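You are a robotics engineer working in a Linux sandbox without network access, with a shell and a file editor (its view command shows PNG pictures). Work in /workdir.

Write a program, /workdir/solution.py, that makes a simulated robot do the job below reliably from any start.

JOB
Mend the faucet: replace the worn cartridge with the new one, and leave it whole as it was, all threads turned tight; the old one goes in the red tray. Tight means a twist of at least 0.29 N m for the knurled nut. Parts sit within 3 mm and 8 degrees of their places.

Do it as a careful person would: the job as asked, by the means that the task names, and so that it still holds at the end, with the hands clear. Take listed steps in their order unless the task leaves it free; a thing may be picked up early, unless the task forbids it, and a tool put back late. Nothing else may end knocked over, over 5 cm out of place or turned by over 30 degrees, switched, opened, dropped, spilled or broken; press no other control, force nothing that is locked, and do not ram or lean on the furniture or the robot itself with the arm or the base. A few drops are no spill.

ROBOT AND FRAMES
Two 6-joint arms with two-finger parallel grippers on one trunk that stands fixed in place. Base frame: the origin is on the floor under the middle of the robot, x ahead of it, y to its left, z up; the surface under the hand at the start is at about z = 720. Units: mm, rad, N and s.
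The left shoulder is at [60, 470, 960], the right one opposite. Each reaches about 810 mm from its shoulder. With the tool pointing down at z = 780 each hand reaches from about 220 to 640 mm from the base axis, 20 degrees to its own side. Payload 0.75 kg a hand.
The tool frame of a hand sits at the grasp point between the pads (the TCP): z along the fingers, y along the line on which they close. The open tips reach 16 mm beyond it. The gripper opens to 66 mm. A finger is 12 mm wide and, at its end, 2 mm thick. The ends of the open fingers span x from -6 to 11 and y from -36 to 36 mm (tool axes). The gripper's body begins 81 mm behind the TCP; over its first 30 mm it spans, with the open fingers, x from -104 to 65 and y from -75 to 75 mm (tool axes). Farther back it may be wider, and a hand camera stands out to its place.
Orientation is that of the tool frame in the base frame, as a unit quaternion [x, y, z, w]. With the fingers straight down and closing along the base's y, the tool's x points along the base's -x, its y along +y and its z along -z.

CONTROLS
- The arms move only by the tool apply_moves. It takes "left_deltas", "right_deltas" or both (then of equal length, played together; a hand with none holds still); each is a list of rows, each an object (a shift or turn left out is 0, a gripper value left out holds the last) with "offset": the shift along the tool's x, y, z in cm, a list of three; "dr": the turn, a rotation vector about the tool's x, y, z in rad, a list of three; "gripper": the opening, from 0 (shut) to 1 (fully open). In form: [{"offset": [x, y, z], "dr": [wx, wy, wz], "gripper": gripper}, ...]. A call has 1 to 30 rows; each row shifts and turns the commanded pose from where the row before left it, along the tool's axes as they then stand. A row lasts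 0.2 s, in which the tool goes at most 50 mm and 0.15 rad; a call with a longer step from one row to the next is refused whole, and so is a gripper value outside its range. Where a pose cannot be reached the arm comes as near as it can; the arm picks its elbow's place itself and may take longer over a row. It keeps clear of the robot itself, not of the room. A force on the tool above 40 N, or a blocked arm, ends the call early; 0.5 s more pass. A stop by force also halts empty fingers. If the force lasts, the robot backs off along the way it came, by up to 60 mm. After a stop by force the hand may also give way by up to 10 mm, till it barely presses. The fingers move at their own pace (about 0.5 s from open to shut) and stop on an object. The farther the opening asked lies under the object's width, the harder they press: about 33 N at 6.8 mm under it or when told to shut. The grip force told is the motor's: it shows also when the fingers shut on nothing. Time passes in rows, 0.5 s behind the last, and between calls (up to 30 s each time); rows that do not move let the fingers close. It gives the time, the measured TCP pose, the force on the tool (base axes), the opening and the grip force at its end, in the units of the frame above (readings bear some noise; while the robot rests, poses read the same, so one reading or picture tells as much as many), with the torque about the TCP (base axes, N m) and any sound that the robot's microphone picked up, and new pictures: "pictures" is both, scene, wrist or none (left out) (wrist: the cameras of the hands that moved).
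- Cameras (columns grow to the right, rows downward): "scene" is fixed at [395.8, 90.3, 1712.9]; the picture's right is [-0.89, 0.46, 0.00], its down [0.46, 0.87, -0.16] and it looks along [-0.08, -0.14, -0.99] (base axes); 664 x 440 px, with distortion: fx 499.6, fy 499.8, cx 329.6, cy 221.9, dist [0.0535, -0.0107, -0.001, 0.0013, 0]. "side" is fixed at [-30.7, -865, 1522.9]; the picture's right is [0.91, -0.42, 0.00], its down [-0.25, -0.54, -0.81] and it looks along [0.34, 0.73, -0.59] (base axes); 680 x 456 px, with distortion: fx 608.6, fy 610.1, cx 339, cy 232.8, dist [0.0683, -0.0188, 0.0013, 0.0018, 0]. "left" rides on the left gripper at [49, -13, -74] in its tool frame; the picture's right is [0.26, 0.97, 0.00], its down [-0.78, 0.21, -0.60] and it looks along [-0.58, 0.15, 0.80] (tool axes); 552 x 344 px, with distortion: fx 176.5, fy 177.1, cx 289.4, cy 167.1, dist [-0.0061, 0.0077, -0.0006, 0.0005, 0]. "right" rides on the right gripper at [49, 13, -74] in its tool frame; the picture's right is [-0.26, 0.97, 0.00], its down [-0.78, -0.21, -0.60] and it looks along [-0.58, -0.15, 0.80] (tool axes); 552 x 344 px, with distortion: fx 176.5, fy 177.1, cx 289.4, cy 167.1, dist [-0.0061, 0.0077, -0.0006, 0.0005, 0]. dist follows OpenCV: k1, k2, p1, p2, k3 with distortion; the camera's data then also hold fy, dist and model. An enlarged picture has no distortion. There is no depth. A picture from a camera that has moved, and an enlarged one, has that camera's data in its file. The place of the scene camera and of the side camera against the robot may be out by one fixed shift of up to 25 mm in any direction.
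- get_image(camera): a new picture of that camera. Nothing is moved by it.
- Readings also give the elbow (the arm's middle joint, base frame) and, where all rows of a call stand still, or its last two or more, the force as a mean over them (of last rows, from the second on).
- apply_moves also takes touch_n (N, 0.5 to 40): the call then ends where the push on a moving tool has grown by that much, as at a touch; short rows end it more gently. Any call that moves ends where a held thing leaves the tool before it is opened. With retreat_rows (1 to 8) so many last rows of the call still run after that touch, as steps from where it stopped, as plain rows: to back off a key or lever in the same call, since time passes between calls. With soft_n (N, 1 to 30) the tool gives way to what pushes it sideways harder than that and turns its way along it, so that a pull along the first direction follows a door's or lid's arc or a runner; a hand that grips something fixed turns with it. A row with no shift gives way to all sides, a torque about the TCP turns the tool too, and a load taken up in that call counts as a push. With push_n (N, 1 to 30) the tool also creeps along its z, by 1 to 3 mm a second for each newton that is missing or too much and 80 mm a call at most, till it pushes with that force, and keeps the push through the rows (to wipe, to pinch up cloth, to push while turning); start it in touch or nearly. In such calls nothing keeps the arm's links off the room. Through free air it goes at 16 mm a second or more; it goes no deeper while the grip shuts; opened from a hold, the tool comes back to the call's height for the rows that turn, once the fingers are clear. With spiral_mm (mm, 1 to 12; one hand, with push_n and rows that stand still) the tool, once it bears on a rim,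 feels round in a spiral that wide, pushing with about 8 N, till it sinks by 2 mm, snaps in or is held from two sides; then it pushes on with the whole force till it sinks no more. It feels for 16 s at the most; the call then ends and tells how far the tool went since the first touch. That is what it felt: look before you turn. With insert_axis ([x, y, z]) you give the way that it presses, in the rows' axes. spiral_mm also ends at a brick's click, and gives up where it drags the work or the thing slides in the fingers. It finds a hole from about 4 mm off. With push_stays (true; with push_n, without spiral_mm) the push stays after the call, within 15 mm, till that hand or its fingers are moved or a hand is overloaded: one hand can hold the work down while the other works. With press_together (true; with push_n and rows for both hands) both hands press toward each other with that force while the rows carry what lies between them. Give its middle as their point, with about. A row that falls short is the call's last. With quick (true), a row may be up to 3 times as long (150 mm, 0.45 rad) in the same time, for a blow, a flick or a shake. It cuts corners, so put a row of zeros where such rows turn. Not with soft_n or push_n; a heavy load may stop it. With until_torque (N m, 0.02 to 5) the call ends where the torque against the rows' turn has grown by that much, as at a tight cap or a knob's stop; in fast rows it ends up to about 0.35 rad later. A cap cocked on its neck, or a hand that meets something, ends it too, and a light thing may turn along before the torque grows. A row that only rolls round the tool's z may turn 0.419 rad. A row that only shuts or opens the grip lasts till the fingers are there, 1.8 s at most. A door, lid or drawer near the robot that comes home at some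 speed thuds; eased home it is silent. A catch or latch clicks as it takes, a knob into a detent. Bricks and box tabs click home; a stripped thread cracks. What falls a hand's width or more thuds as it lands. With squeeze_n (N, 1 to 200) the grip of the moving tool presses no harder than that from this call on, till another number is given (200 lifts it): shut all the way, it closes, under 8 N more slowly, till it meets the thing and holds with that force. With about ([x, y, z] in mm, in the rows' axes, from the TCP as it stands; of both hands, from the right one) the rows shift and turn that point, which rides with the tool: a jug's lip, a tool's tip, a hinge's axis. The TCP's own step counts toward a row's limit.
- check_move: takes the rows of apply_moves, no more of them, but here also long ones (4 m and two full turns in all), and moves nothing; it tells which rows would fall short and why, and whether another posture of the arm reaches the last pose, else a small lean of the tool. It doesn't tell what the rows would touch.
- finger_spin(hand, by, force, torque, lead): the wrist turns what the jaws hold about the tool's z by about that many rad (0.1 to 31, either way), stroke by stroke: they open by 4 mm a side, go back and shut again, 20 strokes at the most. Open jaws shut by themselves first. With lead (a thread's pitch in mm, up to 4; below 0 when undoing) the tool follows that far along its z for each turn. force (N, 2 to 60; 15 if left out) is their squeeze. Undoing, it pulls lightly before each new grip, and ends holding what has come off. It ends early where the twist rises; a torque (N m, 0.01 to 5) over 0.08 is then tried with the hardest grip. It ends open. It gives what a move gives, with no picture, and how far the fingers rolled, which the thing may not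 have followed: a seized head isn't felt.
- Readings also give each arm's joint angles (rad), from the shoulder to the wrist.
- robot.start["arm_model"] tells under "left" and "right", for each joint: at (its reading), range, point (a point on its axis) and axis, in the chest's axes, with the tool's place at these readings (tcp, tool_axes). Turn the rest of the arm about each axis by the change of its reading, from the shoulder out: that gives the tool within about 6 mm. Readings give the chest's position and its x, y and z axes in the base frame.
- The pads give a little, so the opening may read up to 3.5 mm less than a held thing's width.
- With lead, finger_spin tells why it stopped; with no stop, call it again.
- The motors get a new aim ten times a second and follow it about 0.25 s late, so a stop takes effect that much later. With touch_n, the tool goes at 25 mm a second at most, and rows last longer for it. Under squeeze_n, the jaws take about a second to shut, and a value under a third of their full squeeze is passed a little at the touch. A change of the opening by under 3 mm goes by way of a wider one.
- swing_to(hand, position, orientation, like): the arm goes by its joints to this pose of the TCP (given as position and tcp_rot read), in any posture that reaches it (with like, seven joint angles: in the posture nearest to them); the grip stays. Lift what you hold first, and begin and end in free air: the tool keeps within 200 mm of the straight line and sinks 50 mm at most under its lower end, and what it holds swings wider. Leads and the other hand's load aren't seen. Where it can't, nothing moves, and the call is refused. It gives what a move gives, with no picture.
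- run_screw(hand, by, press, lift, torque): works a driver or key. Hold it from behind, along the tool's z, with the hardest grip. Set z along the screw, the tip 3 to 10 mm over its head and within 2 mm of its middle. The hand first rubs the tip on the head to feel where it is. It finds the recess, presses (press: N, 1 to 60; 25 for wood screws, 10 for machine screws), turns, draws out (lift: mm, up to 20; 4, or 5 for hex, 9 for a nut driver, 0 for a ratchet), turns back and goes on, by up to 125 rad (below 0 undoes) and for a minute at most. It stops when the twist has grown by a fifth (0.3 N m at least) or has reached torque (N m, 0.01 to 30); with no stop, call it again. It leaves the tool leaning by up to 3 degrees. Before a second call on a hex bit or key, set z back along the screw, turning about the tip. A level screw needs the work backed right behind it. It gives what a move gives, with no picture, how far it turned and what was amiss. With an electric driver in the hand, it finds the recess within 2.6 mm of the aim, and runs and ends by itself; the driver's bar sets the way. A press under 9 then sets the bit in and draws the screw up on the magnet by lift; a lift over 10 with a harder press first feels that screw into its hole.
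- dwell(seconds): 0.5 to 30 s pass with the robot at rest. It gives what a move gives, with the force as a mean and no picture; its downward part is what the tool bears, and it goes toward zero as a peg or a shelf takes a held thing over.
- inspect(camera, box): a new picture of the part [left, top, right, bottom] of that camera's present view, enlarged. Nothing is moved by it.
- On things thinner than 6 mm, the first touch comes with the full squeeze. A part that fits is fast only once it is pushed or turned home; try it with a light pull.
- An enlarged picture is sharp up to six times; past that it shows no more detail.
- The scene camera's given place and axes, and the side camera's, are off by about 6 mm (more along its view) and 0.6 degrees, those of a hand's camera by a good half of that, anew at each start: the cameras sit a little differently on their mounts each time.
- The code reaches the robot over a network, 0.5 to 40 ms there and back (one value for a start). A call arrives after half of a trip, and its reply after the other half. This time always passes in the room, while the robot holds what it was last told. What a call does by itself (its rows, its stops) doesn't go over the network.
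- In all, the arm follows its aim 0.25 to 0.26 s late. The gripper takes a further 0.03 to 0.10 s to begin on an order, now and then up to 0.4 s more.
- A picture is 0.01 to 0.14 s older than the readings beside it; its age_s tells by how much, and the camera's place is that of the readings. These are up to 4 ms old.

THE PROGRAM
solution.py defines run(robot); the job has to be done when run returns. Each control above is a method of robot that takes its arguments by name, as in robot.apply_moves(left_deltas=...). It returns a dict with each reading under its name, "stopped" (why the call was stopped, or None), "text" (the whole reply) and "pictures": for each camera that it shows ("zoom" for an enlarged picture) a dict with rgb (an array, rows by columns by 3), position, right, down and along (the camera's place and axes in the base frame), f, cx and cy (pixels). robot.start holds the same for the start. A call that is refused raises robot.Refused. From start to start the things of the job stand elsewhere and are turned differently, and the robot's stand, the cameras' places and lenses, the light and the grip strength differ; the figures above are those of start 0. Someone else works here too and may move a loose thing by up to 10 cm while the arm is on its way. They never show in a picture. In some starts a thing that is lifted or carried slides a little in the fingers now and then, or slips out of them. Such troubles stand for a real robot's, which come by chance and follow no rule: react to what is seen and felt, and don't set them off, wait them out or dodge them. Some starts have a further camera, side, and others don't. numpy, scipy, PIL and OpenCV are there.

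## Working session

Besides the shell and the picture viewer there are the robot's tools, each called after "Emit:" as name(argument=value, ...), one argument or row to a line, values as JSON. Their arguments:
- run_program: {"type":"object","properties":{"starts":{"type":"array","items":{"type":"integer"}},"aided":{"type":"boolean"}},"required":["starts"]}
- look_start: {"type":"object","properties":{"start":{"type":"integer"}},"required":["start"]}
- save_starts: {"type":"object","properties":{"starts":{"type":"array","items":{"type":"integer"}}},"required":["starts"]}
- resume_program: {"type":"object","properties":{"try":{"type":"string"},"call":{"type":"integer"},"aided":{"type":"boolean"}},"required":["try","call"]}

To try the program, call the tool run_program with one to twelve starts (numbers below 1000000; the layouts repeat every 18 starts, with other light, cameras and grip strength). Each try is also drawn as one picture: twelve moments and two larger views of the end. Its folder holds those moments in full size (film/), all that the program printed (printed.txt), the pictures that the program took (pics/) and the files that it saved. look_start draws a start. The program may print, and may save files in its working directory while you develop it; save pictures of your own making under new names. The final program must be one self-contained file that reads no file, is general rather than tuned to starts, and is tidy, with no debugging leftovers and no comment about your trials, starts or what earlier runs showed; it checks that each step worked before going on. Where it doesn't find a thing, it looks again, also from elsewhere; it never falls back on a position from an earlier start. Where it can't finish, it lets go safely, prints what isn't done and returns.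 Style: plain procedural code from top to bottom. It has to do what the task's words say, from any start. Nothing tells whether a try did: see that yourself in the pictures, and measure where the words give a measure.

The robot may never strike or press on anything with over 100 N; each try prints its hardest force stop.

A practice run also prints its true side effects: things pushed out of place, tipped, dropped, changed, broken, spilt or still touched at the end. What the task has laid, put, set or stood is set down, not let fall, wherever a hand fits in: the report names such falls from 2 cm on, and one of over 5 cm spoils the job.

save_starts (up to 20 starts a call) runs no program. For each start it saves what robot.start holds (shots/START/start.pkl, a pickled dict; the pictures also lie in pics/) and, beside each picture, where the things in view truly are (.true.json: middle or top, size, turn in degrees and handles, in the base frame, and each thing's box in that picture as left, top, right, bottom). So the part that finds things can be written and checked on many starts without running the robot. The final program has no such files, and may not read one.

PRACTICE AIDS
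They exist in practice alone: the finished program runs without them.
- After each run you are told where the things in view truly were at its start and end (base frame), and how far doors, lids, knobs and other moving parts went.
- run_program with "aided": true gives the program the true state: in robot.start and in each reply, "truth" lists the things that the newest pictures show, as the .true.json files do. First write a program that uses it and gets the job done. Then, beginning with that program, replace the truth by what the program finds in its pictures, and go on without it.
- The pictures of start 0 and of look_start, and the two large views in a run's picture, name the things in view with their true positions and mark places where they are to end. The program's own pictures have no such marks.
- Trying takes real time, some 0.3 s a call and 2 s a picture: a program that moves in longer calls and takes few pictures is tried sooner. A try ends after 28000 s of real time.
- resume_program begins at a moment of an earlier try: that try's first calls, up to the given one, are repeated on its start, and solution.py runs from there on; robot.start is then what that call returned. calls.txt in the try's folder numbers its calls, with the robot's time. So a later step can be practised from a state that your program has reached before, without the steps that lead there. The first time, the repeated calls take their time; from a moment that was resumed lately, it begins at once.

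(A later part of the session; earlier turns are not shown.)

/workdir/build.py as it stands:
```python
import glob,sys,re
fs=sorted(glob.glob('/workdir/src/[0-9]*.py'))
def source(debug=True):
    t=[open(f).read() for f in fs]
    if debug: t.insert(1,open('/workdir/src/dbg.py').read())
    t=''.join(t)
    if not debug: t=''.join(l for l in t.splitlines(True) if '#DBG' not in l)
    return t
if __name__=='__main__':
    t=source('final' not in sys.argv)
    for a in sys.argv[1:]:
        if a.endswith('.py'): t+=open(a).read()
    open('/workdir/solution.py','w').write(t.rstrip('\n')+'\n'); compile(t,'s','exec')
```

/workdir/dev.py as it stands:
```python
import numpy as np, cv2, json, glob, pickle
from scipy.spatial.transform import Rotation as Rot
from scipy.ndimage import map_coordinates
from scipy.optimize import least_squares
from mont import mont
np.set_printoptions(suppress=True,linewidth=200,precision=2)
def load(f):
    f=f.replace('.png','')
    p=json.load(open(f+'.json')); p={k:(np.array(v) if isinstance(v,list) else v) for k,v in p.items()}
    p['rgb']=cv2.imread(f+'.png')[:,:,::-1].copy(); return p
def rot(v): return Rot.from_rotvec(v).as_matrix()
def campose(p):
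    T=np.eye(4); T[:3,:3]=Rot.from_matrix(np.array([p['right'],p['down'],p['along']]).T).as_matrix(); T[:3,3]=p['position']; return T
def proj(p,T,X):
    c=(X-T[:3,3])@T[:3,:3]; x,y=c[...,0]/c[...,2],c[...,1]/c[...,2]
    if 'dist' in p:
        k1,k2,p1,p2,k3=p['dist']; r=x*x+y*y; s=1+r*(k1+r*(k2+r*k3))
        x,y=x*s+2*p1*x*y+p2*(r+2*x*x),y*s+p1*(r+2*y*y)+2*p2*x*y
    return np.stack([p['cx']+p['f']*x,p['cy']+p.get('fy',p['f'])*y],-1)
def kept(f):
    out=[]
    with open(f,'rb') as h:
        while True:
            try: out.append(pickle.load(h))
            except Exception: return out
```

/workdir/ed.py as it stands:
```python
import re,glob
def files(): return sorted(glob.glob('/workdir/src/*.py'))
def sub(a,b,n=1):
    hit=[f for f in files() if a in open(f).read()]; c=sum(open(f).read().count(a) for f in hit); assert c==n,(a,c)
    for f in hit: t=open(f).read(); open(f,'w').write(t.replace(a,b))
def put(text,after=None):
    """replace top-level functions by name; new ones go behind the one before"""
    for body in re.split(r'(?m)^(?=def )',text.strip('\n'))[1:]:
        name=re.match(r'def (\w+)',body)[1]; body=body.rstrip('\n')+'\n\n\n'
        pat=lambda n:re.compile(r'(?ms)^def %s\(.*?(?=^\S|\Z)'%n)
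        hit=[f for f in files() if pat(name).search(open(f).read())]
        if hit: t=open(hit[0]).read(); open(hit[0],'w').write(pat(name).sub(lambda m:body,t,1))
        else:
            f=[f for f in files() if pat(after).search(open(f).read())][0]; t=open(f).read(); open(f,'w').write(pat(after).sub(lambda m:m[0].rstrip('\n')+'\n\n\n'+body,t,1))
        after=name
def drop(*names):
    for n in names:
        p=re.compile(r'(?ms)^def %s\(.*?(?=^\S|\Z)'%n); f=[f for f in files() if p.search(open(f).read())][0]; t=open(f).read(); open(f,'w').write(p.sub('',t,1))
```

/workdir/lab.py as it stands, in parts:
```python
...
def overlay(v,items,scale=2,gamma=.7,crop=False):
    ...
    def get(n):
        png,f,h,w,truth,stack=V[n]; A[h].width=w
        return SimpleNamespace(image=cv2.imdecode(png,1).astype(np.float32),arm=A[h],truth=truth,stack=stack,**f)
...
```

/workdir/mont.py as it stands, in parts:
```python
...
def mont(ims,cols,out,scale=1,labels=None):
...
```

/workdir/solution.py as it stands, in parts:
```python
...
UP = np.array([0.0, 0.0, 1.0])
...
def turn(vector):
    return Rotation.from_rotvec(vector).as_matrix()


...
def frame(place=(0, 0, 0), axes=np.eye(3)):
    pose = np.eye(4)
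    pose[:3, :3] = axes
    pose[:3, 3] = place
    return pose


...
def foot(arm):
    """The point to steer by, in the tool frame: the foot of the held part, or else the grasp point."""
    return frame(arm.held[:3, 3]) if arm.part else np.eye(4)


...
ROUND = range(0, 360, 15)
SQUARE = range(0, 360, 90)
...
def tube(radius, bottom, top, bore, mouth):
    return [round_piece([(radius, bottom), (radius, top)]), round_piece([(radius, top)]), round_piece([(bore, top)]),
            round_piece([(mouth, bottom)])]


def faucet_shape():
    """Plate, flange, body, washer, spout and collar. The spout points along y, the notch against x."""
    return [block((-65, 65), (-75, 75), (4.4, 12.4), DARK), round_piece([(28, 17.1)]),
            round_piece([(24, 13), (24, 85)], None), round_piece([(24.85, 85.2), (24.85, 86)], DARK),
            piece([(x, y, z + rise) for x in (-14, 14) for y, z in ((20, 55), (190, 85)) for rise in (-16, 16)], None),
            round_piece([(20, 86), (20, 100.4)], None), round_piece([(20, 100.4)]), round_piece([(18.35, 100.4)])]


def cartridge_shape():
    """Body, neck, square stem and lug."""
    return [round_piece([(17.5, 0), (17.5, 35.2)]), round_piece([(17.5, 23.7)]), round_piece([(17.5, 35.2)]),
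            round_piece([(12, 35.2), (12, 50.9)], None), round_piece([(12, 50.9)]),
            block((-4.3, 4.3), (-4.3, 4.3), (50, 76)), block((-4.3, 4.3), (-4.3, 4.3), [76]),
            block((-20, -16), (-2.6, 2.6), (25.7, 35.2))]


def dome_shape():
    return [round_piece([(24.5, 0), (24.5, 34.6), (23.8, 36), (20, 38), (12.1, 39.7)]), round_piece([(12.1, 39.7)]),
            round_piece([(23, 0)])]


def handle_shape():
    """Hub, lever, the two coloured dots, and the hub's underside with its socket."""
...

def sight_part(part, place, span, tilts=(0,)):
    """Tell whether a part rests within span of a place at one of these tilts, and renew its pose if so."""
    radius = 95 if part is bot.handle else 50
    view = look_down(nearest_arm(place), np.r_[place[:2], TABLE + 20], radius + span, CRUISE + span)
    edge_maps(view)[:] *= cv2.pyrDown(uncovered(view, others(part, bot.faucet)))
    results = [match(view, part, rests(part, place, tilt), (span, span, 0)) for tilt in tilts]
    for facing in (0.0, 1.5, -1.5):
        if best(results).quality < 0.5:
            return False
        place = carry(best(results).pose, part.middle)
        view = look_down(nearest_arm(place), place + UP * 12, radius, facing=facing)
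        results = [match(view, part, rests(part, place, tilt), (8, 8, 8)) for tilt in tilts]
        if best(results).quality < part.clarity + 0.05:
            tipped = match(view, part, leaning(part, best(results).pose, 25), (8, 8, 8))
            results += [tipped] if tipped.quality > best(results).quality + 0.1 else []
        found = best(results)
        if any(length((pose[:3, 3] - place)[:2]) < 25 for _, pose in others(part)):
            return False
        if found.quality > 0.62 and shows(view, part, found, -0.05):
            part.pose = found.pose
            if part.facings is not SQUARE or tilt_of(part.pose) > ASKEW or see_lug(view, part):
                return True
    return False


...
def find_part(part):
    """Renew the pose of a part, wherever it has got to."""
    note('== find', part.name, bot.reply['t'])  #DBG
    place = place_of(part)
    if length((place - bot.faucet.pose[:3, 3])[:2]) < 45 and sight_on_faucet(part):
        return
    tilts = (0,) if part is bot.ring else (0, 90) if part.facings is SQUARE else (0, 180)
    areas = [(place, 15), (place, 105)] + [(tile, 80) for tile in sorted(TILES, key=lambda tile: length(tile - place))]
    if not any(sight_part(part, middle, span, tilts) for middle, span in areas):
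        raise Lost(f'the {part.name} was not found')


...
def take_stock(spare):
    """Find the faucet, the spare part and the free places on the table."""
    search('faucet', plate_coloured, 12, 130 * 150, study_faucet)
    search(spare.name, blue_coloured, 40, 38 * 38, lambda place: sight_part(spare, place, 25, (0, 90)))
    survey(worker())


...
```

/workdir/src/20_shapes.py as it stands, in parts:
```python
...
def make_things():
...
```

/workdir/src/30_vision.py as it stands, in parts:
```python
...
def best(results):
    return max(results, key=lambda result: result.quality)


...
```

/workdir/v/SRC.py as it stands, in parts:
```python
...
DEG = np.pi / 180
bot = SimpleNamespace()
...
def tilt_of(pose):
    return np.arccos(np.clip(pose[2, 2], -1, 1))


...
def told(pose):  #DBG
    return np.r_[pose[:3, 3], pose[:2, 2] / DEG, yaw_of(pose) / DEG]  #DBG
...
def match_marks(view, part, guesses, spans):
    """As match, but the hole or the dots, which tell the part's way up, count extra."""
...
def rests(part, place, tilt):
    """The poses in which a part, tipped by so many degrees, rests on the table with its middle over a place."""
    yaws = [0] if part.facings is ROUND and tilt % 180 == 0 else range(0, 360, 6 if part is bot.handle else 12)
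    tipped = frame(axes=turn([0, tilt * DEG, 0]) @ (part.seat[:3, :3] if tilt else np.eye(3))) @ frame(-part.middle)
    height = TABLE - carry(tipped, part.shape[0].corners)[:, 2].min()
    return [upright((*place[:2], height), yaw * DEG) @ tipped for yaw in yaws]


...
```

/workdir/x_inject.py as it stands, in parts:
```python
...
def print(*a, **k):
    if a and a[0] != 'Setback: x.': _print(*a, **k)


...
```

```bash
cd /workdir && cat > g9.py <<'E'
import lab
from lab import *
make_things(); D=pickle.load(open('ud.pkl','rb')); R={}; ims=[];L=[]
lab.note=lab.trace_fit=lambda *a:None
for d,n,name,k,v,place,screens,t in D:
    v.maps=None; p=bot.handle
    if name!='handle' or len(R.get(k,[]))>11 or k==90 and '58' in d: continue
    lab.screens_for=lambda *a: screens
    F=[match_marks(v,p,rests(p,place,tilt),(8,8,8)) for tilt in (110,-110)]
    R.setdefault(k,[]).append([f.quality for f in F]); f=best(F)
    if k==90:
        print(n,f.quality,tilt_of(f.pose)/DEG,told(f.pose))
        im=overlay(v,[f],scale=3,crop=True); kk=400/max(im.shape[:2]); im=cv2.resize(im,None,fx=kk,fy=kk,interpolation=cv2.INTER_AREA); o=np.zeros((402,402,3),np.uint8); o[:im.shape[0],:im.shape[1]]=im; ims.append(o); L.append(f'{n} {f.quality:.2f}')
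    v.maps=None
for k,r in sorted(R.items(),key=str): print(k,len(r),*np.percentile(r,[0,10,50,100],axis=0).T.round(2))
mont(ims[:3],3,'v/a.png',1,L)
E
time python3 g9.py | cut -c1-250 | tail -20
```

```text
218 0.8992870755958506 109.3794633120504 [ 416.13 -234.32  749.34  -25.83  -47.48 -114.77]
219 0.7958541041973293 108.59900631253879 [ 416.19 -234.51  750.18  -26.63  -47.33 -114.64]
220 0.750245230733881 109.65692443864029 [ 416.31 -234.44  747.93  -26.53  -46.98 -116.27]
222 0.8981233765368317 109.66946248365316 [ 416.23 -234.45  749.07  -25.49  -47.55 -115.01]
223 0.7629714512345842 108.68737664774132 [ 416.4  -234.47  749.97  -26.55  -47.34 -114.77]
224 0.7672935379747382 109.34571628384842 [ 416.54 -234.59  748.29  -26.39  -47.18 -116.23]
none 12 [0.23 0.5  0.56 0.73] [0.31 0.4  0.5  0.6 ]
0 12 [0.5  0.52 0.56 0.61] [0.48 0.54 0.63 0.69]
180 5 [0.53 0.53 0.55 0.59] [0.48 0.49 0.54 0.56]
90 6 [0.75 0.76 0.78 0.9 ] [0.49 0.5  0.52 0.61]
real	0m53.605s
user	0m53.096s
sys	0m0.460s
```

View /workdir/v/a.png

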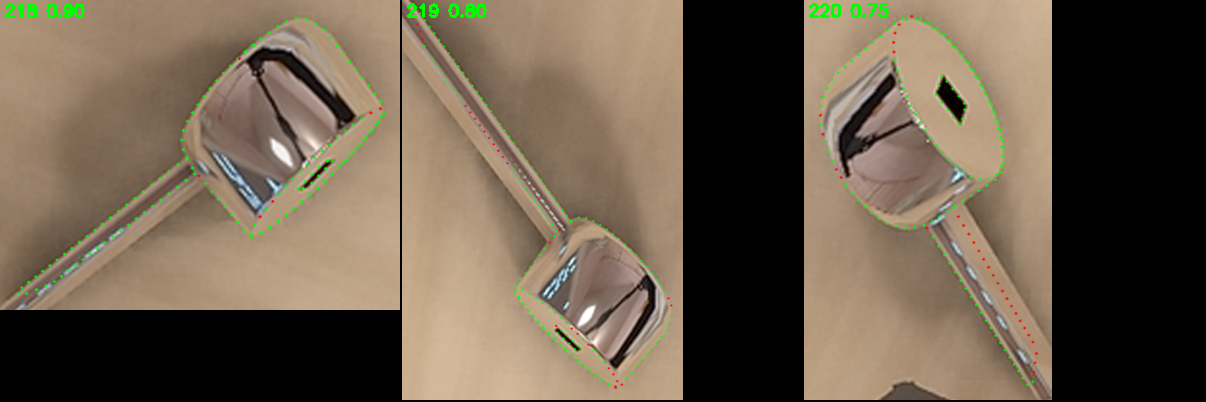

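```bash
cd /workdir && cat > e3.py <<'E'
from ed import *
sub('''    tilts = (0,) if part is bot.ring else (0, 90) if part.facings is SQUARE else (0, 180)
''','')
sub('sight_part(part, middle, span, tilts) for','sight_part(part, middle, span) for')
sub('''def sight_part(part, place, span, tilts=(0,)):
    """Tell whether a part rests within span of a place at one of these tilts, and renew its pose if so."""''','''def sight_part(part, place, span):
    """Tell whether a part rests within span of a place, and renew its pose if so."""''')
sub('for tilt in tilts]','for tilt in part.tilts]',2)
sub('sight_part(spare, place, 25, (0, 90))','sight_part(spare, place, 25)')
put('''
def make_part(name, shape, width, grip, top, seat, rim, clarity, tilts, facings=ROUND, droop=0.0):
    """grip, top: heights of the grasp point and of the gripped face's end above the part's foot.
    seat, rim: heights of its foot on the faucet when home and when it first meets its counterpart.
    clarity: the quality of a fit that tells it from the parts beneath it.
    tilts: the angles, in degrees, at which it can come to rest on the table.
    facings: the yaws, in degrees, at which the fingers can hold it, the best first."""
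    return SimpleNamespace(name=name, shape=shape, width=width, grip=grip, top=top, rim=rim, clarity=clarity,
                           tilts=tilts, facings=facings, seat=frame(UP * seat, turn([-droop, 0, 0])), pose=None,
                           middle=UP * shape[0].corners[:, 2].max() / 2, failed_lines=[])


def make_things():
    bot.faucet = SimpleNamespace(name='faucet', shape=faucet_shape(), pose=None)
    bot.handle = make_part('handle', handle_shape(), width=42.5, grip=22, top=22, seat=126, rim=142, clarity=0.53,
                           tilts=(0, 180, 110, -110), facings=(90, -90), droop=3 * DEG)
    bot.dome = make_part('dome', dome_shape(), width=48.5, grip=29, top=35, seat=86, rim=118, clarity=0.7,
                         tilts=(0, 180))
    bot.nut = make_part('nut', tube(22.5, 0.5, 27.8, 13.45, 20.3), width=44.5, grip=23, top=28, seat=89.8, rim=100.4,
                        clarity=0.66, tilts=(0, 180))
    bot.ring = make_part('ring', tube(17.43, 0, 12.07, 12.94, 12.94), width=34, grip=19, top=12, seat=102, rim=117,
                         clarity=0.77, tilts=(0,))
    bot.worn, bot.new = [make_part(age + ' cartridge', cartridge_shape(), width=8.3, grip=73, top=76, seat=66, rim=100.4,
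                                   clarity=0.53, tilts=(0, 90), facings=SQUARE) for age in ('worn', 'new')]
    bot.stack = [bot.worn, bot.ring, bot.nut, bot.dome, bot.handle]
    bot.parts = bot.stack + [bot.new]
''')
E
python3 e3.py && python3 build.py && python3 -m pyflakes solution.py 2>&1 | head
```

```text
python3.13: No module named pyflakes
```

Emit:
run_program(
  starts=[100,101,102,103,104,105,106,107,108,109,110,111],
)

```text
start 100: the program ran to its end; ended at 1184 s after 1002 calls; force stops 0; side effects: none; picture: runs/032_start100/film.png
truly, at the start (base frame, mm): new cartridge middle [461.0, -184.0, 758.0], turned -14.0 degrees; faucet handle middle [395.0, -2.0, 862.0], turned -90.0 degrees; dome cover middle [395.0, -36.0, 826.0], turned -90.0 degrees; scrap top [329.0, 324.0, 724.0], turned -124.0 degrees; spare faucet middle [395.0, 20.0, 770.0], turned -90.0 degrees; red tray middle [329.0, 324.0, 728.0], turned -124.0 degrees
truly, at the end (base frame, mm): new cartridge middle [393.0, -37.0, 824.0], turned -93.0 degrees; faucet handle middle [396.0, -3.0, 862.0], turned -93.0 degrees; dome cover middle [394.0, -37.0, 826.0], turned -90.0 degrees; worn cartridge middle [323.0, 321.0, 762.0], turned -91.0 degrees; scrap top [329.0, 324.0, 724.0], turned -124.0 degrees; red tray middle [329.0, 324.0, 728.0], turned -124.0 degrees; white tray middle [502.0, -320.0, 728.0], turned -69.0 degrees; tea packet middle [380.0, -590.0, 731.0], turned -82.0 degrees; side rail middle [390.0, 611.0, 742.0], turned 0.0 degrees
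truly, parts that move: green welcome box left inner wall turns from 90 (shut) to 0 (open) degrees: 0 at the start, 0 to 0 on the way, 0 at the end; green welcome box left wall top turns from 90 (shut) to 0 (open) degrees: 0 at the start, 0 to 0 on the way, 0 at the end; green welcome box left outer wall turns from 90 (shut) to 0 (open) degrees: -0 at the start, -0 to -0 on the way, -0 at the end; green welcome box left back ear turns from 90 (shut) to 0 (open) degrees: 0 at the start, 0 to 0 on the way, 0 at the end; green welcome box left front ear turns from 90 (shut) to 0 (open) degrees: -0 at the start, -0 to -0 on the way, -0 at the end; green welcome box left lid wing turns from 90 (shut) to 0 (open) degrees: 0 at the start, 0 to 0 on the way, 0 at the end; green welcome box back wall turns from 90 (shut) to 0 (open) degrees: -0 at the start, -0 to -0 on the way, -0 at the end; green welcome box tuck flap turns from 90 (shut) to 0 (open) degrees: -0 at the start, -0 to -0 on the way, -0 at the end
The nut holds against 0.56 N m.
The faucet is mended and the worn cartridge is in the red tray.

start 101: the program ran to its end; ended at 1247 s after 1040 calls; force stops 0; side effects: none; picture: runs/032_start101/film.png
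truly, at the start (base frame, mm): new cartridge middle [556.0, -274.0, 758.0], turned 89.0 degrees; faucet handle middle [495.0, -52.0, 862.0], turned -90.0 degrees; dome cover middle [495.0, -86.0, 826.0], turned -90.0 degrees; scrap top [517.0, 275.0, 724.0], turned -84.0 degrees; spare faucet middle [495.0, -30.0, 770.0], turned -90.0 degrees; red tray middle [517.0, 275.0, 728.0], turned -84.0 degrees; white tray middle [402.0, -369.0, 728.0], turned -80.0 degrees
truly, at the end (base frame, mm): new cartridge middle [494.0, -86.0, 824.0], turned -90.0 degrees; faucet handle middle [495.0, -52.0, 862.0], turned -90.0 degrees; dome cover middle [495.0, -86.0, 826.0], turned -90.0 degrees; worn cartridge middle [512.0, 278.0, 762.0], turned -91.0 degrees; scrap top [517.0, 275.0, 724.0], turned -84.0 degrees; white tray middle [402.0, -369.0, 728.0], turned -80.0 degrees; red tray middle [517.0, 275.0, 728.0], turned -84.0 degrees; side rail middle [490.0, 561.0, 742.0], turned 0.0 degrees; spare faucet middle [495.0, -31.0, 770.0], turned -90.0 degrees
truly, parts that move: green welcome box left inner wall turns from 90 (shut) to 0 (open) degrees: 0 at the start, 0 to 0 on the way, 0 at the end; green welcome box left wall top turns from 90 (shut) to 0 (open) degrees: 0 at the start, 0 to 0 on the way, 0 at the end; green welcome box left back ear turns from 90 (shut) to 0 (open) degrees: 0 at the start, 0 to 0 on the way, 0 at the end; green welcome box left lid wing turns from 90 (shut) to 0 (open) degrees: 0 at the start, 0 to 0 on the way, 0 at the end; green welcome box left outer wall turns from 90 (shut) to 0 (open) degrees: -0 at the start, -0 to -0 on the way, -0 at the end; green welcome box left front ear turns from 90 (shut) to 0 (open) degrees: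 -0 at the start, -0 to -0 on the way, -0 at the end; green welcome box lid turns from 90 (shut) to 0 (open) degrees: -0 at the start, -0 to -0 on the way, -0 at the end
The nut holds against 0.54 N m.
The faucet is mended and the worn cartridge is in the red tray.

start 102: the program ran to its end; ended at 1183 s after 975 calls; force stops 1, the hardest at 40 N; side effects: none; picture: runs/032_start102/film.png
truly, at the start (base frame, mm): new cartridge middle [293.0, -103.0, 758.0], turned 161.0 degrees; faucet handle middle [445.0, 98.0, 862.0], turned -90.0 degrees; dome cover middle [445.0, 64.0, 826.0], turned -90.0 degrees; scrap top [486.0, 369.0, 724.0], turned -86.0 degrees; spare faucet middle [445.0, 120.0, 770.0], turned -90.0 degrees; white tray middle [472.0, -179.0, 728.0], turned -87.0 degrees
truly, at the end (base frame, mm): new cartridge middle [444.0, 64.0, 824.0], turned -90.0 degrees; faucet handle middle [446.0, 98.0, 862.0], turned -90.0 degrees; dome cover middle [445.0, 64.0, 826.0], turned -89.0 degrees; worn cartridge middle [485.0, 366.0, 762.0], turned -91.0 degrees; scrap top [486.0, 369.0, 724.0], turned -86.0 degrees; red tray middle [486.0, 369.0, 728.0], turned -86.0 degrees; tea packet middle [430.0, -490.0, 731.0], turned -82.0 degrees; white tray middle [472.0, -179.0, 728.0], turned -87.0 degrees; spare faucet middle [445.0, 119.0, 770.0], turned -90.0 degrees; green welcome box left inner wall middle [326.0, -587.0, 721.0], turned to 0.0 degrees (shut 90.0, open 0.0); chocolate packet middle [540.0, -510.0, 728.0], turned -95.0 degrees
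truly, parts that move: green welcome box left inner wall turns from 90 (shut) to 0 (open) degrees: 0 at the start, 0 to 0 on the way, 0 at the end
The nut holds against 0.65 N m.
The faucet is mended and the worn cartridge is in the red tray.

start 103: the program ran to its end; ended at 1170 s after 997 calls; force stops 0; side effects: none; picture: runs/032_start103/film.png
truly, at the start (base frame, mm): new cartridge middle [487.0, -236.0, 758.0], turned 176.0 degrees; faucet handle middle [445.0, -52.0, 862.0], turned -90.0 degrees; dome cover middle [445.0, -86.0, 826.0], turned -90.0 degrees; scrap top [476.0, 283.0, 724.0], turned -90.0 degrees; spare faucet middle [445.0, -30.0, 770.0], turned -90.0 degrees; red tray middle [476.0, 283.0, 728.0], turned -90.0 degrees; white tray middle [344.0, -339.0, 728.0], turned -100.0 degrees; faucet leaflet middle [723.0, 54.0, 853.0], turned -78.0 degrees
truly, at the end (base frame, mm): new cartridge middle [443.0, -86.0, 824.0], turned -91.0 degrees; faucet handle middle [445.0, -52.0, 862.0], turned -91.0 degrees; dome cover middle [445.0, -87.0, 826.0], turned -120.0 degrees; worn cartridge middle [472.0, 285.0, 762.0], turned -90.0 degrees; scrap top [476.0, 283.0, 724.0], turned -90.0 degrees; white tray middle [344.0, -339.0, 728.0], turned -100.0 degrees; red tray middle [476.0, 283.0, 728.0], turned -90.0 degrees; side rail middle [440.0, 561.0, 742.0], turned 0.0 degrees; spare faucet middle [445.0, -31.0, 770.0], turned -90.0 degrees
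truly, parts that move: green welcome box left inner wall turns from 90 (shut) to 0 (open) degrees: 0 at the start, 0 to 0 on the way, 0 at the end; green welcome box left wall top turns from 90 (shut) to 0 (open) degrees: 0 at the start, 0 to 0 on the way, 0 at the end; green welcome box left back ear turns from 90 (shut) to 0 (open) degrees: 0 at the start, 0 to 0 on the way, 0 at the end; green welcome box left lid wing turns from 90 (shut) to 0 (open) degrees: 0 at the start, 0 to 0 on the way, 0 at the end; green welcome box left outer wall turns from 90 (shut) to 0 (open) degrees: -0 at the start, -0 to -0 on the way, -0 at the end; green welcome box left front ear turns from 90 (shut) to 0 (open) degrees: -0 at the start, -0 to -0 on the way, -0 at the end
The nut holds against 0.59 N m.
The faucet is mended and the worn cartridge is in the red tray.

start 104: the program ran to its end; ended at 1289 s after 1113 calls; force stops 0; side effects: none; picture: runs/032_start104/film.png
truly, at the start (base frame, mm): new cartridge middle [336.0, -223.0, 758.0], turned 16.0 degrees; faucet handle middle [395.0, -52.0, 862.0], turned -90.0 degrees; dome cover middle [395.0, -86.0, 826.0], turned -90.0 degrees; scrap top [316.0, 200.0, 724.0], turned -94.0 degrees; spare faucet middle [395.0, -30.0, 770.0], turned -90.0 degrees; red tray middle [316.0, 200.0, 728.0], turned -94.0 degrees; white tray middle [437.0, -386.0, 728.0], turned -89.0 degrees; faucet leaflet middle [697.0, -29.0, 853.0], turned -87.0 degrees
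truly, at the end (base frame, mm): new cartridge middle [393.0, -87.0, 824.0], turned -88.0 degrees; faucet handle middle [393.0, -53.0, 862.0], turned -88.0 degrees; dome cover middle [394.0, -88.0, 826.0], turned -74.0 degrees; worn cartridge middle [309.0, 200.0, 762.0], turned -90.0 degrees; scrap top [316.0, 200.0, 724.0], turned -94.0 degrees; red tray middle [316.0, 200.0, 728.0], turned -94.0 degrees; white tray middle [437.0, -386.0, 728.0], turned -89.0 degrees; side rail middle [390.0, 561.0, 742.0], turned 0.0 degrees; spare faucet middle [392.0, -32.0, 770.0], turned -88.0 degrees; side rail middle [390.0, 615.0, 742.0], turned 0.0 degrees
truly, parts that move: green welcome box left inner wall turns from 90 (shut) to 0 (open) degrees: 0 at the start, 0 to 0 on the way, 0 at the end; green welcome box left wall top turns from 90 (shut) to 0 (open) degrees: 0 at the start, 0 to 0 on the way, 0 at the end; green welcome box left outer wall turns from 90 (shut) to 0 (open) degrees: -0 at the start, -0 to -0 on the way, -0 at the end; green welcome box left back ear turns from 90 (shut) to 0 (open) degrees: 0 at the start, 0 to 0 on the way, 0 at the end; green welcome box left lid wing turns from 90 (shut) to 0 (open) degrees: 0 at the start, 0 to 0 on the way, 0 at the end; green welcome box left front ear turns from 90 (shut) to 0 (open) degrees: -0 at the start, -0 to -0 on the way, -0 at the end; green welcome box back wall turns from 90 (shut) to 0 (open) degrees: -0 at the start, -0 to -0 on the way, -0 at the end; green welcome box lid turns from 90 (shut) to 0 (open) degrees: -0 at the start, -0 to -0 on the way, -0 at the end
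Setback: the nut slipped out of the fingers.
Setback: the nut slipped out of the fingers.
The nut holds against 0.66 N m.
The faucet is mended and the worn cartridge is in the red tray.

start 105: the program ran to its end; ended at 1230 s after 1039 calls; force stops 0; side effects: none; picture: runs/032_start105/film.png
truly, at the start (base frame, mm): new cartridge middle [307.0, -203.0, 758.0], turned -90.0 degrees; faucet handle middle [445.0, -52.0, 862.0], turned -90.0 degrees; dome cover middle [445.0, -86.0, 826.0], turned -90.0 degrees; scrap top [347.0, 288.0, 724.0], turned -88.0 degrees; spare faucet middle [445.0, -30.0, 770.0], turned -90.0 degrees; red tray middle [347.0, 288.0, 728.0], turned -88.0 degrees; faucet leaflet middle [710.0, 89.0, 853.0], turned -83.0 degrees
truly, at the end (base frame, mm): new cartridge middle [444.0, -86.0, 824.0], turned -92.0 degrees; faucet handle middle [447.0, -52.0, 862.0], turned -92.0 degrees; dome cover middle [445.0, -86.0, 826.0], turned -90.0 degrees; worn cartridge middle [346.0, 283.0, 762.0], turned -91.0 degrees; scrap top [347.0, 288.0, 724.0], turned -88.0 degrees; red tray middle [347.0, 288.0, 728.0], turned -88.0 degrees; white tray middle [527.0, -336.0, 728.0], turned -53.0 degrees; side rail middle [440.0, 561.0, 742.0], turned 0.0 degrees; spare faucet middle [445.0, -31.0, 770.0], turned -90.0 degrees
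truly, parts that move: green welcome box left inner wall turns from 90 (shut) to 0 (open) degrees: 0 at the start, 0 to 0 on the way, 0 at the end; green welcome box left wall top turns from 90 (shut) to 0 (open) degrees: 0 at the start, 0 to 0 on the way, 0 at the end; green welcome box left back ear turns from 90 (shut) to 0 (open) degrees: 0 at the start, 0 to 0 on the way, 0 at the end; green welcome box left outer wall turns from 90 (shut) to 0 (open) degrees: -0 at the start, -0 to -0 on the way, -0 at the end; green welcome box left lid wing turns from 90 (shut) to 0 (open) degrees: 0 at the start, 0 to 0 on the way, 0 at the end; green welcome box left front ear turns from 90 (shut) to 0 (open) degrees: -0 at the start, -0 to -0 on the way, -0 at the end; green welcome box lid turns from 90 (shut) to 0 (open) degrees: -0 at the start, -0 to -0 on the way, -0 at the end
The nut holds against 0.60 N m.
The faucet is mended and the worn cartridge is in the red tray.

start 106: the program ran to its end; ended at 1583 s after 1360 calls; force stops 1, the hardest at 40 N; side effects: none; picture: runs/032_start106/film.png
truly, at the start (base frame, mm): new cartridge middle [450.0, -254.0, 762.0], turned -77.0 degrees; faucet handle middle [445.0, 48.0, 862.0], turned -90.0 degrees; dome cover middle [445.0, 14.0, 826.0], turned -90.0 degrees; scrap top [311.0, 305.0, 724.0], turned -96.0 degrees; red tray middle [311.0, 305.0, 728.0], turned -96.0 degrees; spare faucet middle [445.0, 70.0, 770.0], turned -90.0 degrees; white tray middle [451.0, -254.0, 728.0], turned -77.0 degrees
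truly, at the end (base frame, mm): new cartridge middle [444.0, 14.0, 824.0], turned -91.0 degrees; faucet handle middle [446.0, 48.0, 862.0], turned -91.0 degrees; dome cover middle [445.0, 14.0, 826.0], turned -76.0 degrees; worn cartridge middle [308.0, 303.0, 762.0], turned -90.0 degrees; scrap top [311.0, 305.0, 724.0], turned -96.0 degrees; red tray middle [311.0, 305.0, 728.0], turned -96.0 degrees; white tray middle [451.0, -254.0, 728.0], turned -77.0 degrees; tea packet middle [430.0, -540.0, 731.0], turned -82.0 degrees
truly, parts that move: green welcome box left inner wall turns from 90 (shut) to 0 (open) degrees: 0 at the start, 0 to 0 on the way, 0 at the end; green welcome box left wall top turns from 90 (shut) to 0 (open) degrees: 0 at the start, 0 to 0 on the way, 0 at the end
The nut holds against 0.76 N m.
Setback: the handle does not sit right.
Setback: the handle does not sit right.
Setback: the handle does not sit right.
Setback: the handle does not sit right.
Setback: the handle does not sit right.
Not done: fit the handle; make sure that the worn cartridge is in the red tray.

start 107: the program ran to its end; ended at 1351 s after 1133 calls; force stops 0; side effects: none; picture: runs/032_start107/film.png
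truly, at the start (base frame, mm): new cartridge middle [468.0, -249.0, 758.0], turned 162.0 degrees; faucet handle middle [395.0, -102.0, 862.0], turned -90.0 degrees; dome cover middle [395.0, -136.0, 826.0], turned -90.0 degrees; scrap top [369.0, 240.0, 724.0], turned -87.0 degrees; spare faucet middle [395.0, -80.0, 770.0], turned -90.0 degrees; red tray middle [369.0, 240.0, 728.0], turned -87.0 degrees; faucet leaflet middle [651.0, -36.0, 853.0], turned -77.0 degrees
truly, at the end (base frame, mm): new cartridge middle [394.0, -136.0, 824.0], turned -90.0 degrees; faucet handle middle [395.0, -102.0, 862.0], turned -90.0 degrees; dome cover middle [395.0, -136.0, 826.0], turned -89.0 degrees; worn cartridge middle [364.0, 240.0, 762.0], turned -89.0 degrees; scrap top [369.0, 240.0, 724.0], turned -87.0 degrees; red tray middle [369.0, 240.0, 728.0], turned -87.0 degrees; white tray middle [421.0, -379.0, 728.0], turned -80.0 degrees; side rail middle [390.0, 511.0, 742.0], turned 0.0 degrees; spare faucet middle [395.0, -81.0, 770.0], turned -90.0 degrees; side rail middle [390.0, 565.0, 742.0], turned 0.0 degrees
truly, parts that move: green welcome box left inner wall turns from 90 (shut) to 0 (open) degrees: 0 at the start, 0 to 0 on the way, 0 at the end; green welcome box left lid wing turns from 90 (shut) to 0 (open) degrees: 0 at the start, 0 to 0 on the way, 0 at the end; green welcome box left wall top turns from 90 (shut) to 0 (open) degrees: 0 at the start, 0 to 0 on the way, 0 at the end; green welcome box left back ear turns from 90 (shut) to 0 (open) degrees: 0 at the start, 0 to 0 on the way, 0 at the end; green welcome box left outer wall turns from 90 (shut) to 0 (open) degrees: -0 at the start, -0 to -0 on the way, -0 at the end; green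 welcome box left front ear turns from 90 (shut) to 0 (open) degrees: -0 at the start, -0 to -0 on the way, -0 at the end; green welcome box tuck flap turns from 90 (shut) to 0 (open) degrees: -0 at the start, -0 to -0 on the way, -0 at the end
Setback: there is no free place for the ring.
Setback: there is no free place for the ring.
Setback: the ring is no longer where it was.
The nut holds against 0.51 N m.
The faucet is mended and the worn cartridge is in the red tray.

start 108: the program ran to its end; ended at 1224 s after 1040 calls; force stops 2, the hardest at 40 N; side effects: none; picture: runs/032_start108/film.png
truly, at the start (base frame, mm): new cartridge middle [328.0, -149.0, 758.0], turned -115.0 degrees; faucet handle middle [445.0, -52.0, 862.0], turned -90.0 degrees; dome cover middle [445.0, -86.0, 826.0], turned -90.0 degrees; scrap top [351.0, 254.0, 724.0], turned -74.0 degrees; red tray middle [351.0, 254.0, 728.0], turned -74.0 degrees; spare faucet middle [445.0, -30.0, 770.0], turned -90.0 degrees; white tray middle [371.0, -336.0, 728.0], turned -87.0 degrees; faucet leaflet middle [693.0, -21.0, 853.0], turned -79.0 degrees
truly, at the end (base frame, mm): new cartridge middle [444.0, -86.0, 824.0], turned -92.0 degrees; faucet handle middle [446.0, -52.0, 862.0], turned -92.0 degrees; dome cover middle [445.0, -86.0, 826.0], turned -90.0 degrees; worn cartridge middle [346.0, 253.0, 762.0], turned -90.0 degrees; scrap top [351.0, 254.0, 724.0], turned -74.0 degrees; red tray middle [351.0, 254.0, 728.0], turned -74.0 degrees; white tray middle [371.0, -336.0, 728.0], turned -87.0 degrees; side rail middle [440.0, 561.0, 742.0], turned 0.0 degrees; spare faucet middle [445.0, -31.0, 770.0], turned -90.0 degrees; side rail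 middle [440.0, 615.0, 742.0], turned 0.0 degrees
truly, parts that move: green welcome box left inner wall turns from 90 (shut) to 0 (open) degrees: 0 at the start, 0 to 0 on the way, 0 at the end; green welcome box left lid wing turns from 90 (shut) to 0 (open) degrees: 0 at the start, 0 to 0 on the way, 0 at the end; green welcome box left wall top turns from 90 (shut) to 0 (open) degrees: 0 at the start, 0 to 0 on the way, 0 at the end; green welcome box left back ear turns from 90 (shut) to 0 (open) degrees: 0 at the start, 0 to 0 on the way, 0 at the end; green welcome box left outer wall turns from 90 (shut) to 0 (open) degrees: -0 at the start, -0 to -0 on the way, -0 at the end; green welcome box left front ear turns from 90 (shut) to 0 (open) degrees: -0 at the start, -0 to -0 on the way, -0 at the end
The nut holds against 0.58 N m.
The faucet is mended and the worn cartridge is in the red tray.

start 109: the program ran to its end; ended at 1210 s after 1018 calls; force stops 0; side effects: none; picture: runs/032_start109/film.png
truly, at the start (base frame, mm): new cartridge middle [285.0, -169.0, 758.0], turned 55.0 degrees; faucet handle middle [445.0, -2.0, 862.0], turned -90.0 degrees; dome cover middle [445.0, -36.0, 826.0], turned -90.0 degrees; scrap top [348.0, 283.0, 724.0], turned -117.0 degrees; spare faucet middle [445.0, 20.0, 770.0], turned -90.0 degrees; white tray middle [549.0, -262.0, 728.0], turned -79.0 degrees; red tray middle [348.0, 283.0, 728.0], turned -117.0 degrees
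truly, at the end (base frame, mm): new cartridge middle [444.0, -36.0, 824.0], turned -90.0 degrees; faucet handle middle [445.0, -2.0, 862.0], turned -90.0 degrees; dome cover middle [445.0, -36.0, 826.0], turned -60.0 degrees; worn cartridge middle [345.0, 283.0, 762.0], turned -91.0 degrees; scrap top [348.0, 283.0, 724.0], turned -117.0 degrees; red tray middle [348.0, 283.0, 728.0], turned -117.0 degrees; white tray middle [549.0, -262.0, 728.0], turned -79.0 degrees; tea packet middle [430.0, -590.0, 731.0], turned -82.0 degrees
truly, parts that move: green welcome box left inner wall turns from 90 (shut) to 0 (open) degrees: 0 at the start, 0 to 0 on the way, 0 at the end; green welcome box left wall top turns from 90 (shut) to 0 (open) degrees: 0 at the start, 0 to 0 on the way, 0 at the end; green welcome box left outer wall turns from 90 (shut) to 0 (open) degrees: -0 at the start, -0 to -0 on the way, -0 at the end; green welcome box left back ear turns from 90 (shut) to 0 (open) degrees: 0 at the start, 0 to 0 on the way, 0 at the end; green welcome box left lid wing turns from 90 (shut) to 0 (open) degrees: 0 at the start, 0 to 0 on the way, 0 at the end; green welcome box left front ear turns from 90 (shut) to 0 (open) degrees: -0 at the start, -0 to -0 on the way, -0 at the end
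The nut holds against 0.53 N m.
The faucet is mended and the worn cartridge is in the red tray.

start 110: the program ran to its end; ended at 1171 s after 1001 calls; force stops 0; side effects: none; picture: runs/032_start110/film.png
truly, at the start (base frame, mm): new cartridge middle [513.0, -166.0, 758.0], turned -83.0 degrees; faucet handle middle [395.0, -2.0, 862.0], turned -90.0 degrees; dome cover middle [395.0, -36.0, 826.0], turned -90.0 degrees; scrap top [483.0, 345.0, 724.0], turned -52.0 degrees; spare faucet middle [395.0, 20.0, 770.0], turned -90.0 degrees; white tray middle [333.0, -288.0, 728.0], turned -73.0 degrees; red tray middle [483.0, 345.0, 728.0], turned -52.0 degrees
truly, at the end (base frame, mm): new cartridge middle [394.0, -36.0, 824.0], turned -90.0 degrees; faucet handle middle [396.0, -2.0, 862.0], turned -90.0 degrees; dome cover middle [395.0, -36.0, 826.0], turned -88.0 degrees; worn cartridge middle [480.0, 343.0, 762.0], turned -90.0 degrees; scrap top [483.0, 345.0, 724.0], turned -52.0 degrees; white tray middle [333.0, -288.0, 728.0], turned -73.0 degrees; red tray middle [483.0, 345.0, 728.0], turned -52.0 degrees; tea packet middle [380.0, -590.0, 731.0], turned -82.0 degrees; side rail middle [390.0, 611.0, 742.0], turned 0.0 degrees
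truly, parts that move: green welcome box left inner wall turns from 90 (shut) to 0 (open) degrees: 0 at the start, 0 to 0 on the way, 0 at the end; green welcome box left lid wing turns from 90 (shut) to 0 (open) degrees: 0 at the start, 0 to 0 on the way, 0 at the end; green welcome box left wall top turns from 90 (shut) to 0 (open) degrees: 0 at the start, 0 to 0 on the way, 0 at the end; green welcome box left back ear turns from 90 (shut) to 0 (open) degrees: 0 at the start, 0 to 0 on the way, 0 at the end; green welcome box left outer wall turns from 90 (shut) to 0 (open) degrees: -0 at the start, -0 to -0 on the way, -0 at the end; green welcome box left front ear turns from 90 (shut) to 0 (open) degrees: -0 at the start, -0 to -0 on the way, -0 at the end; green welcome box back wall turns from 90 (shut) to 0 (open) degrees: -0 at the start, -0 to -0 on the way, -0 at the end; green welcome box tuck flap turns from 90 (shut) to 0 (open) degrees: -0 at the start, -0 to -0 on the way, -0 at the end
The nut holds against 0.57 N m.
The faucet is mended and the worn cartridge is in the red tray.

start 111: the program ran to its end; ended at 460 s after 285 calls; force stops 8, the hardest at 40 N; side effects: none; picture: runs/032_start111/film.png
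truly, at the start (base frame, mm): new cartridge middle [284.0, -101.0, 758.0], turned 93.0 degrees; faucet handle middle [395.0, -52.0, 862.0], turned -90.0 degrees; dome cover middle [395.0, -86.0, 826.0], turned -90.0 degrees; scrap top [383.0, 197.0, 724.0], turned -82.0 degrees; spare faucet middle [395.0, -30.0, 770.0], turned -90.0 degrees; red tray middle [383.0, 197.0, 728.0], turned -82.0 degrees; faucet leaflet middle [605.0, 20.0, 853.0], turned -94.0 degrees; white tray middle [444.0, -307.0, 728.0], turned -89.0 degrees
truly, at the end (base frame, mm): new cartridge middle [284.0, -101.0, 758.0], turned 93.0 degrees; faucet handle middle [481.0, -56.0, 734.0], turned -83.0 degrees; dome cover middle [395.0, -86.0, 826.0], turned -90.0 degrees; worn cartridge middle [394.0, -86.0, 824.0], turned -90.0 degrees; scrap top [383.0, 197.0, 724.0], turned -82.0 degrees; white tray middle [444.0, -307.0, 728.0], turned -89.0 degrees; red tray middle [383.0, 197.0, 728.0], turned -82.0 degrees; side rail middle [390.0, 561.0, 742.0], turned 0.0 degrees; spare faucet middle [395.0, -30.0, 770.0], turned -90.0 degrees; side rail middle [390.0, 615.0, 742.0], turned 0.0 degrees
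truly, parts that move: green welcome box left inner wall turns from 90 (shut) to 0 (open) degrees: 0 at the start, 0 to 0 on the way, 0 at the end; green welcome box left wall top turns from 90 (shut) to 0 (open) degrees: 0 at the start, 0 to 0 on the way, 0 at the end
Setback: the handle slipped out of the fingers.
Setback: the handle is no longer where it was.
Setback: the handle is no longer where it was.
Setback: the handle is no longer where it was.
Setback: the handle is no longer where it was.
Not done: take the handle off; take the dome off; take the nut off; take the ring off; put the worn cartridge in the red tray; fit the new cartridge; fit the ring; fit the nut; fit the dome; fit the handle; make sure that the worn cartridge is in the red tray.
```

```bash
cd /workdir && cat lg.sh tl.sh; grep -n "ON handle\|pressed\|MISHAP" runs/032_start106/log.txt | tail -24 | cut -c1-150; for s in 100 101 102 103 104 105 107 108 109 110; do echo $s $(grep "ON handle" runs/032_start$s/log.txt | sed -n '1p;$p'); done; echo; grep -h "STOP" runs/032_start1{02,06,08}/log.txt | cut -c1-260
```

```text
#!/bin/bash
# lg.sh run start pattern n [nth]: compact log from the nth match on
awk -v p="$3" -v k="${5:-1}" '$0~p{c++} c>=k' runs/$1_start$2/log.txt | head -$4 | tr -s ' ' | sed -E 's/ dq \[[^]]*\]//; s/ step \[[^]]*\]//; s/-0\.0\b/0/g; s/ F \[[^]]*\]//; s/strain/s/; s/\{.stops so.*//; s/\.0([] ,])/\1/g' | awk '/^ nudge/{n=$0;next} /^ \./{print $0 n; n=""; next} {print}' | cut -c1-190
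#!/bin/bash
# tl.sh run start pattern n [nth]: compact log before the nth match
awk -v p="$3" -v k="${5:-1}" '{print} $0~p{c++; if(c>=k) exit}' runs/$1_start$2/log.txt | tail -$4 | tr -s ' ' | sed -E 's/ dq \[[^]]*\]//; s/ step \[[^]]*\]//; s/-0\.0\b/0/g; s/ F \[[^]]*\]//; s/strain/s/; s/\.0([] ,])/\1/g; s/\{.stops so.*//' | awk '/^ nudge/{n=$0;next} /^ \./{print $0 n; n=""; next} {print}' | cut -c1-190
1753:   pressed [0.1 -0.5 86.6 0.5 -0.5 -50.2]
1940:   pressed [-0.2 -2.3 124.1 0.4 0.2 -0.4]
1956:   ON handle [0.0 0.3 129.1 1.4 0.2 -2.0]
1957:MISHAP the handle does not sit right Traceback (most recent call last):
2012:   ON handle [-0.2 0.5 128.3 2.4 1.0 -3.3]
2025:   ON handle [0.0 0.5 128.3 2.3 0.5 -2.5]
2142:   pressed [-0.4 -6.8 116.0 0.4 0.2 0.0]
2160:   ON handle [0.0 0.1 120.5 0.1 5.2 -2.8]
2161:MISHAP the handle does not sit right Traceback (most recent call last):
2218:   ON handle [-0.1 0.4 128.5 2.0 0.9 -2.0]
2229:   ON handle [-0.0 0.3 128.7 1.9 0.9 -2.2]
2335:   pressed [0.0 -0.1 123.9 0.4 -0.6 -0.2]
2349:   ON handle [-0.1 -0.1 129.0 1.0 1.7 -1.1]
2350:MISHAP the handle does not sit right Traceback (most recent call last):
2403:   ON handle [-0.0 0.4 127.9 2.2 1.1 1.6]
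2418:   ON handle [-0.0 0.4 128.0 2.6 0.4 -2.8]
2531:   pressed [-0.4 0.7 125.9 0.8 -0.3 -0.2]
2549:   ON handle [-0.2 0.2 128.8 1.4 0.4 -0.1]
2550:MISHAP the handle does not sit right Traceback (most recent call last):
2603:   ON handle [-0.1 0.4 128.1 1.9 1.3 2.3]
2620:   ON handle [-0.0 0.3 127.4 1.9 0.8 2.7]
2732:   pressed [0.1 -1.6 124.5 0.4 0.4 -0.2]
2748:   ON handle [0.0 -0.1 128.9 1.5 1.8 -1.0]
2749:MISHAP the handle does not sit right Traceback (most recent call last):
100 ON handle [-0.1 -0.0 127.2 0.1 2.2 0.0] ON handle [-0.4 0.0 127.0 -0.6 2.1 -1.5]
101 ON handle [0.1 -0.2 126.4 0.5 2.4 -0.0] ON handle [0.1 -0.2 126.6 0.7 2.0 0.2]
102 ON handle [-0.2 -0.1 127.2 0.3 2.8 0.3] ON handle [0.0 -0.0 126.7 0.9 2.5 -0.4]
103 ON handle [-0.0 -0.3 127.5 0.1 2.0 0.0] ON handle [0.0 -0.2 127.1 0.3 2.2 -1.0]
104 ON handle [-0.0 -0.1 126.5 0.4 3.2 -0.1] ON handle [0.1 -0.1 127.5 0.6 2.1 1.2]
105 ON handle [-0.0 -0.1 127.3 -0.1 2.2 0.4] ON handle [0.5 0.5 126.8 0.6 2.4 0.8]
107 ON handle [-0.1 -0.1 127.6 -0.3 2.4 0.1] ON handle [0.3 0.2 127.5 0.1 2.4 0.6]
108 ON handle [0.0 -0.1 127.7 -0.3 2.5 0.0] ON handle [0.0 -0.0 127.9 -0.0 2.2 -0.7]
109 ON handle [0.0 -0.1 125.5 0.5 4.0 -0.6] ON handle [-0.1 -0.3 125.8 1.0 4.0 -0.8]
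110 ON handle [0.0 -0.1 127.8 -0.1 2.2 0.6] ON handle [0.4 0.3 127.8 0.5 2.4 1.5]

        . 1042.8 l 1 [451.7 65.3 834.5] dq [0.2 0.8 -2.1 0.1 3.5 0.0] lag [4 -39 1 2 29 3] F [-6 5 -1] 0.06 w 48.3 31.2   STOP stopped in row 1 (left hand): the force on the tool passed its limit at 40 N (the readings are from after the stop); the commanded po
        . 986.3 l 15 [445.4 6.2 832.5] dq [0.2 5.7 -5.5 0.1 -3.1 -2597.0] lag [0 0 5 0 0 306] F [-3 5 0] -0.31 w 44.8 28.9 {'until_torque': 0.3}  STOP stopped in row 15 (left hand): the torque grew by the amount asked; the commanded pose is now the measured on
        . 1073.5 l 1 [445.7 5.4 836.0] dq [0.3 4.1 -8.2 0.1 8.2 -2.0] lag [2 -24 -1 0 17 -1] F [1 -2 2] -0.08 w 48.3 29.4   STOP stopped in row 1 (left hand): the force on the tool passed its limit at 40 N (the readings are from after the stop); the commanded 
        . 1095.4 r 1 [450.6 -81.4 835.6] dq [0.4 0.2 0.3 0.2 0.1 0.0] lag [2 -42 3 0 31 0] F [4 5 2] 0.02 w 48.3 32.6   STOP stopped in row 1 (right hand): the force on the tool passed its limit at 40 N (the readings are from after the stop); the commanded pos
        . 1183.9 r 1 [448.6 -78.4 866.6] dq [-0.3 0.9 -1.6 1.9 4.0 1.0] lag [-1 -28 -5 0 32 9] F [-7 -7 0] 0.03 w 41.9 33.1   STOP stopped in row 1 (right hand): the force on the tool passed its limit at 40 N (the readings are from after the stop); the command
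```

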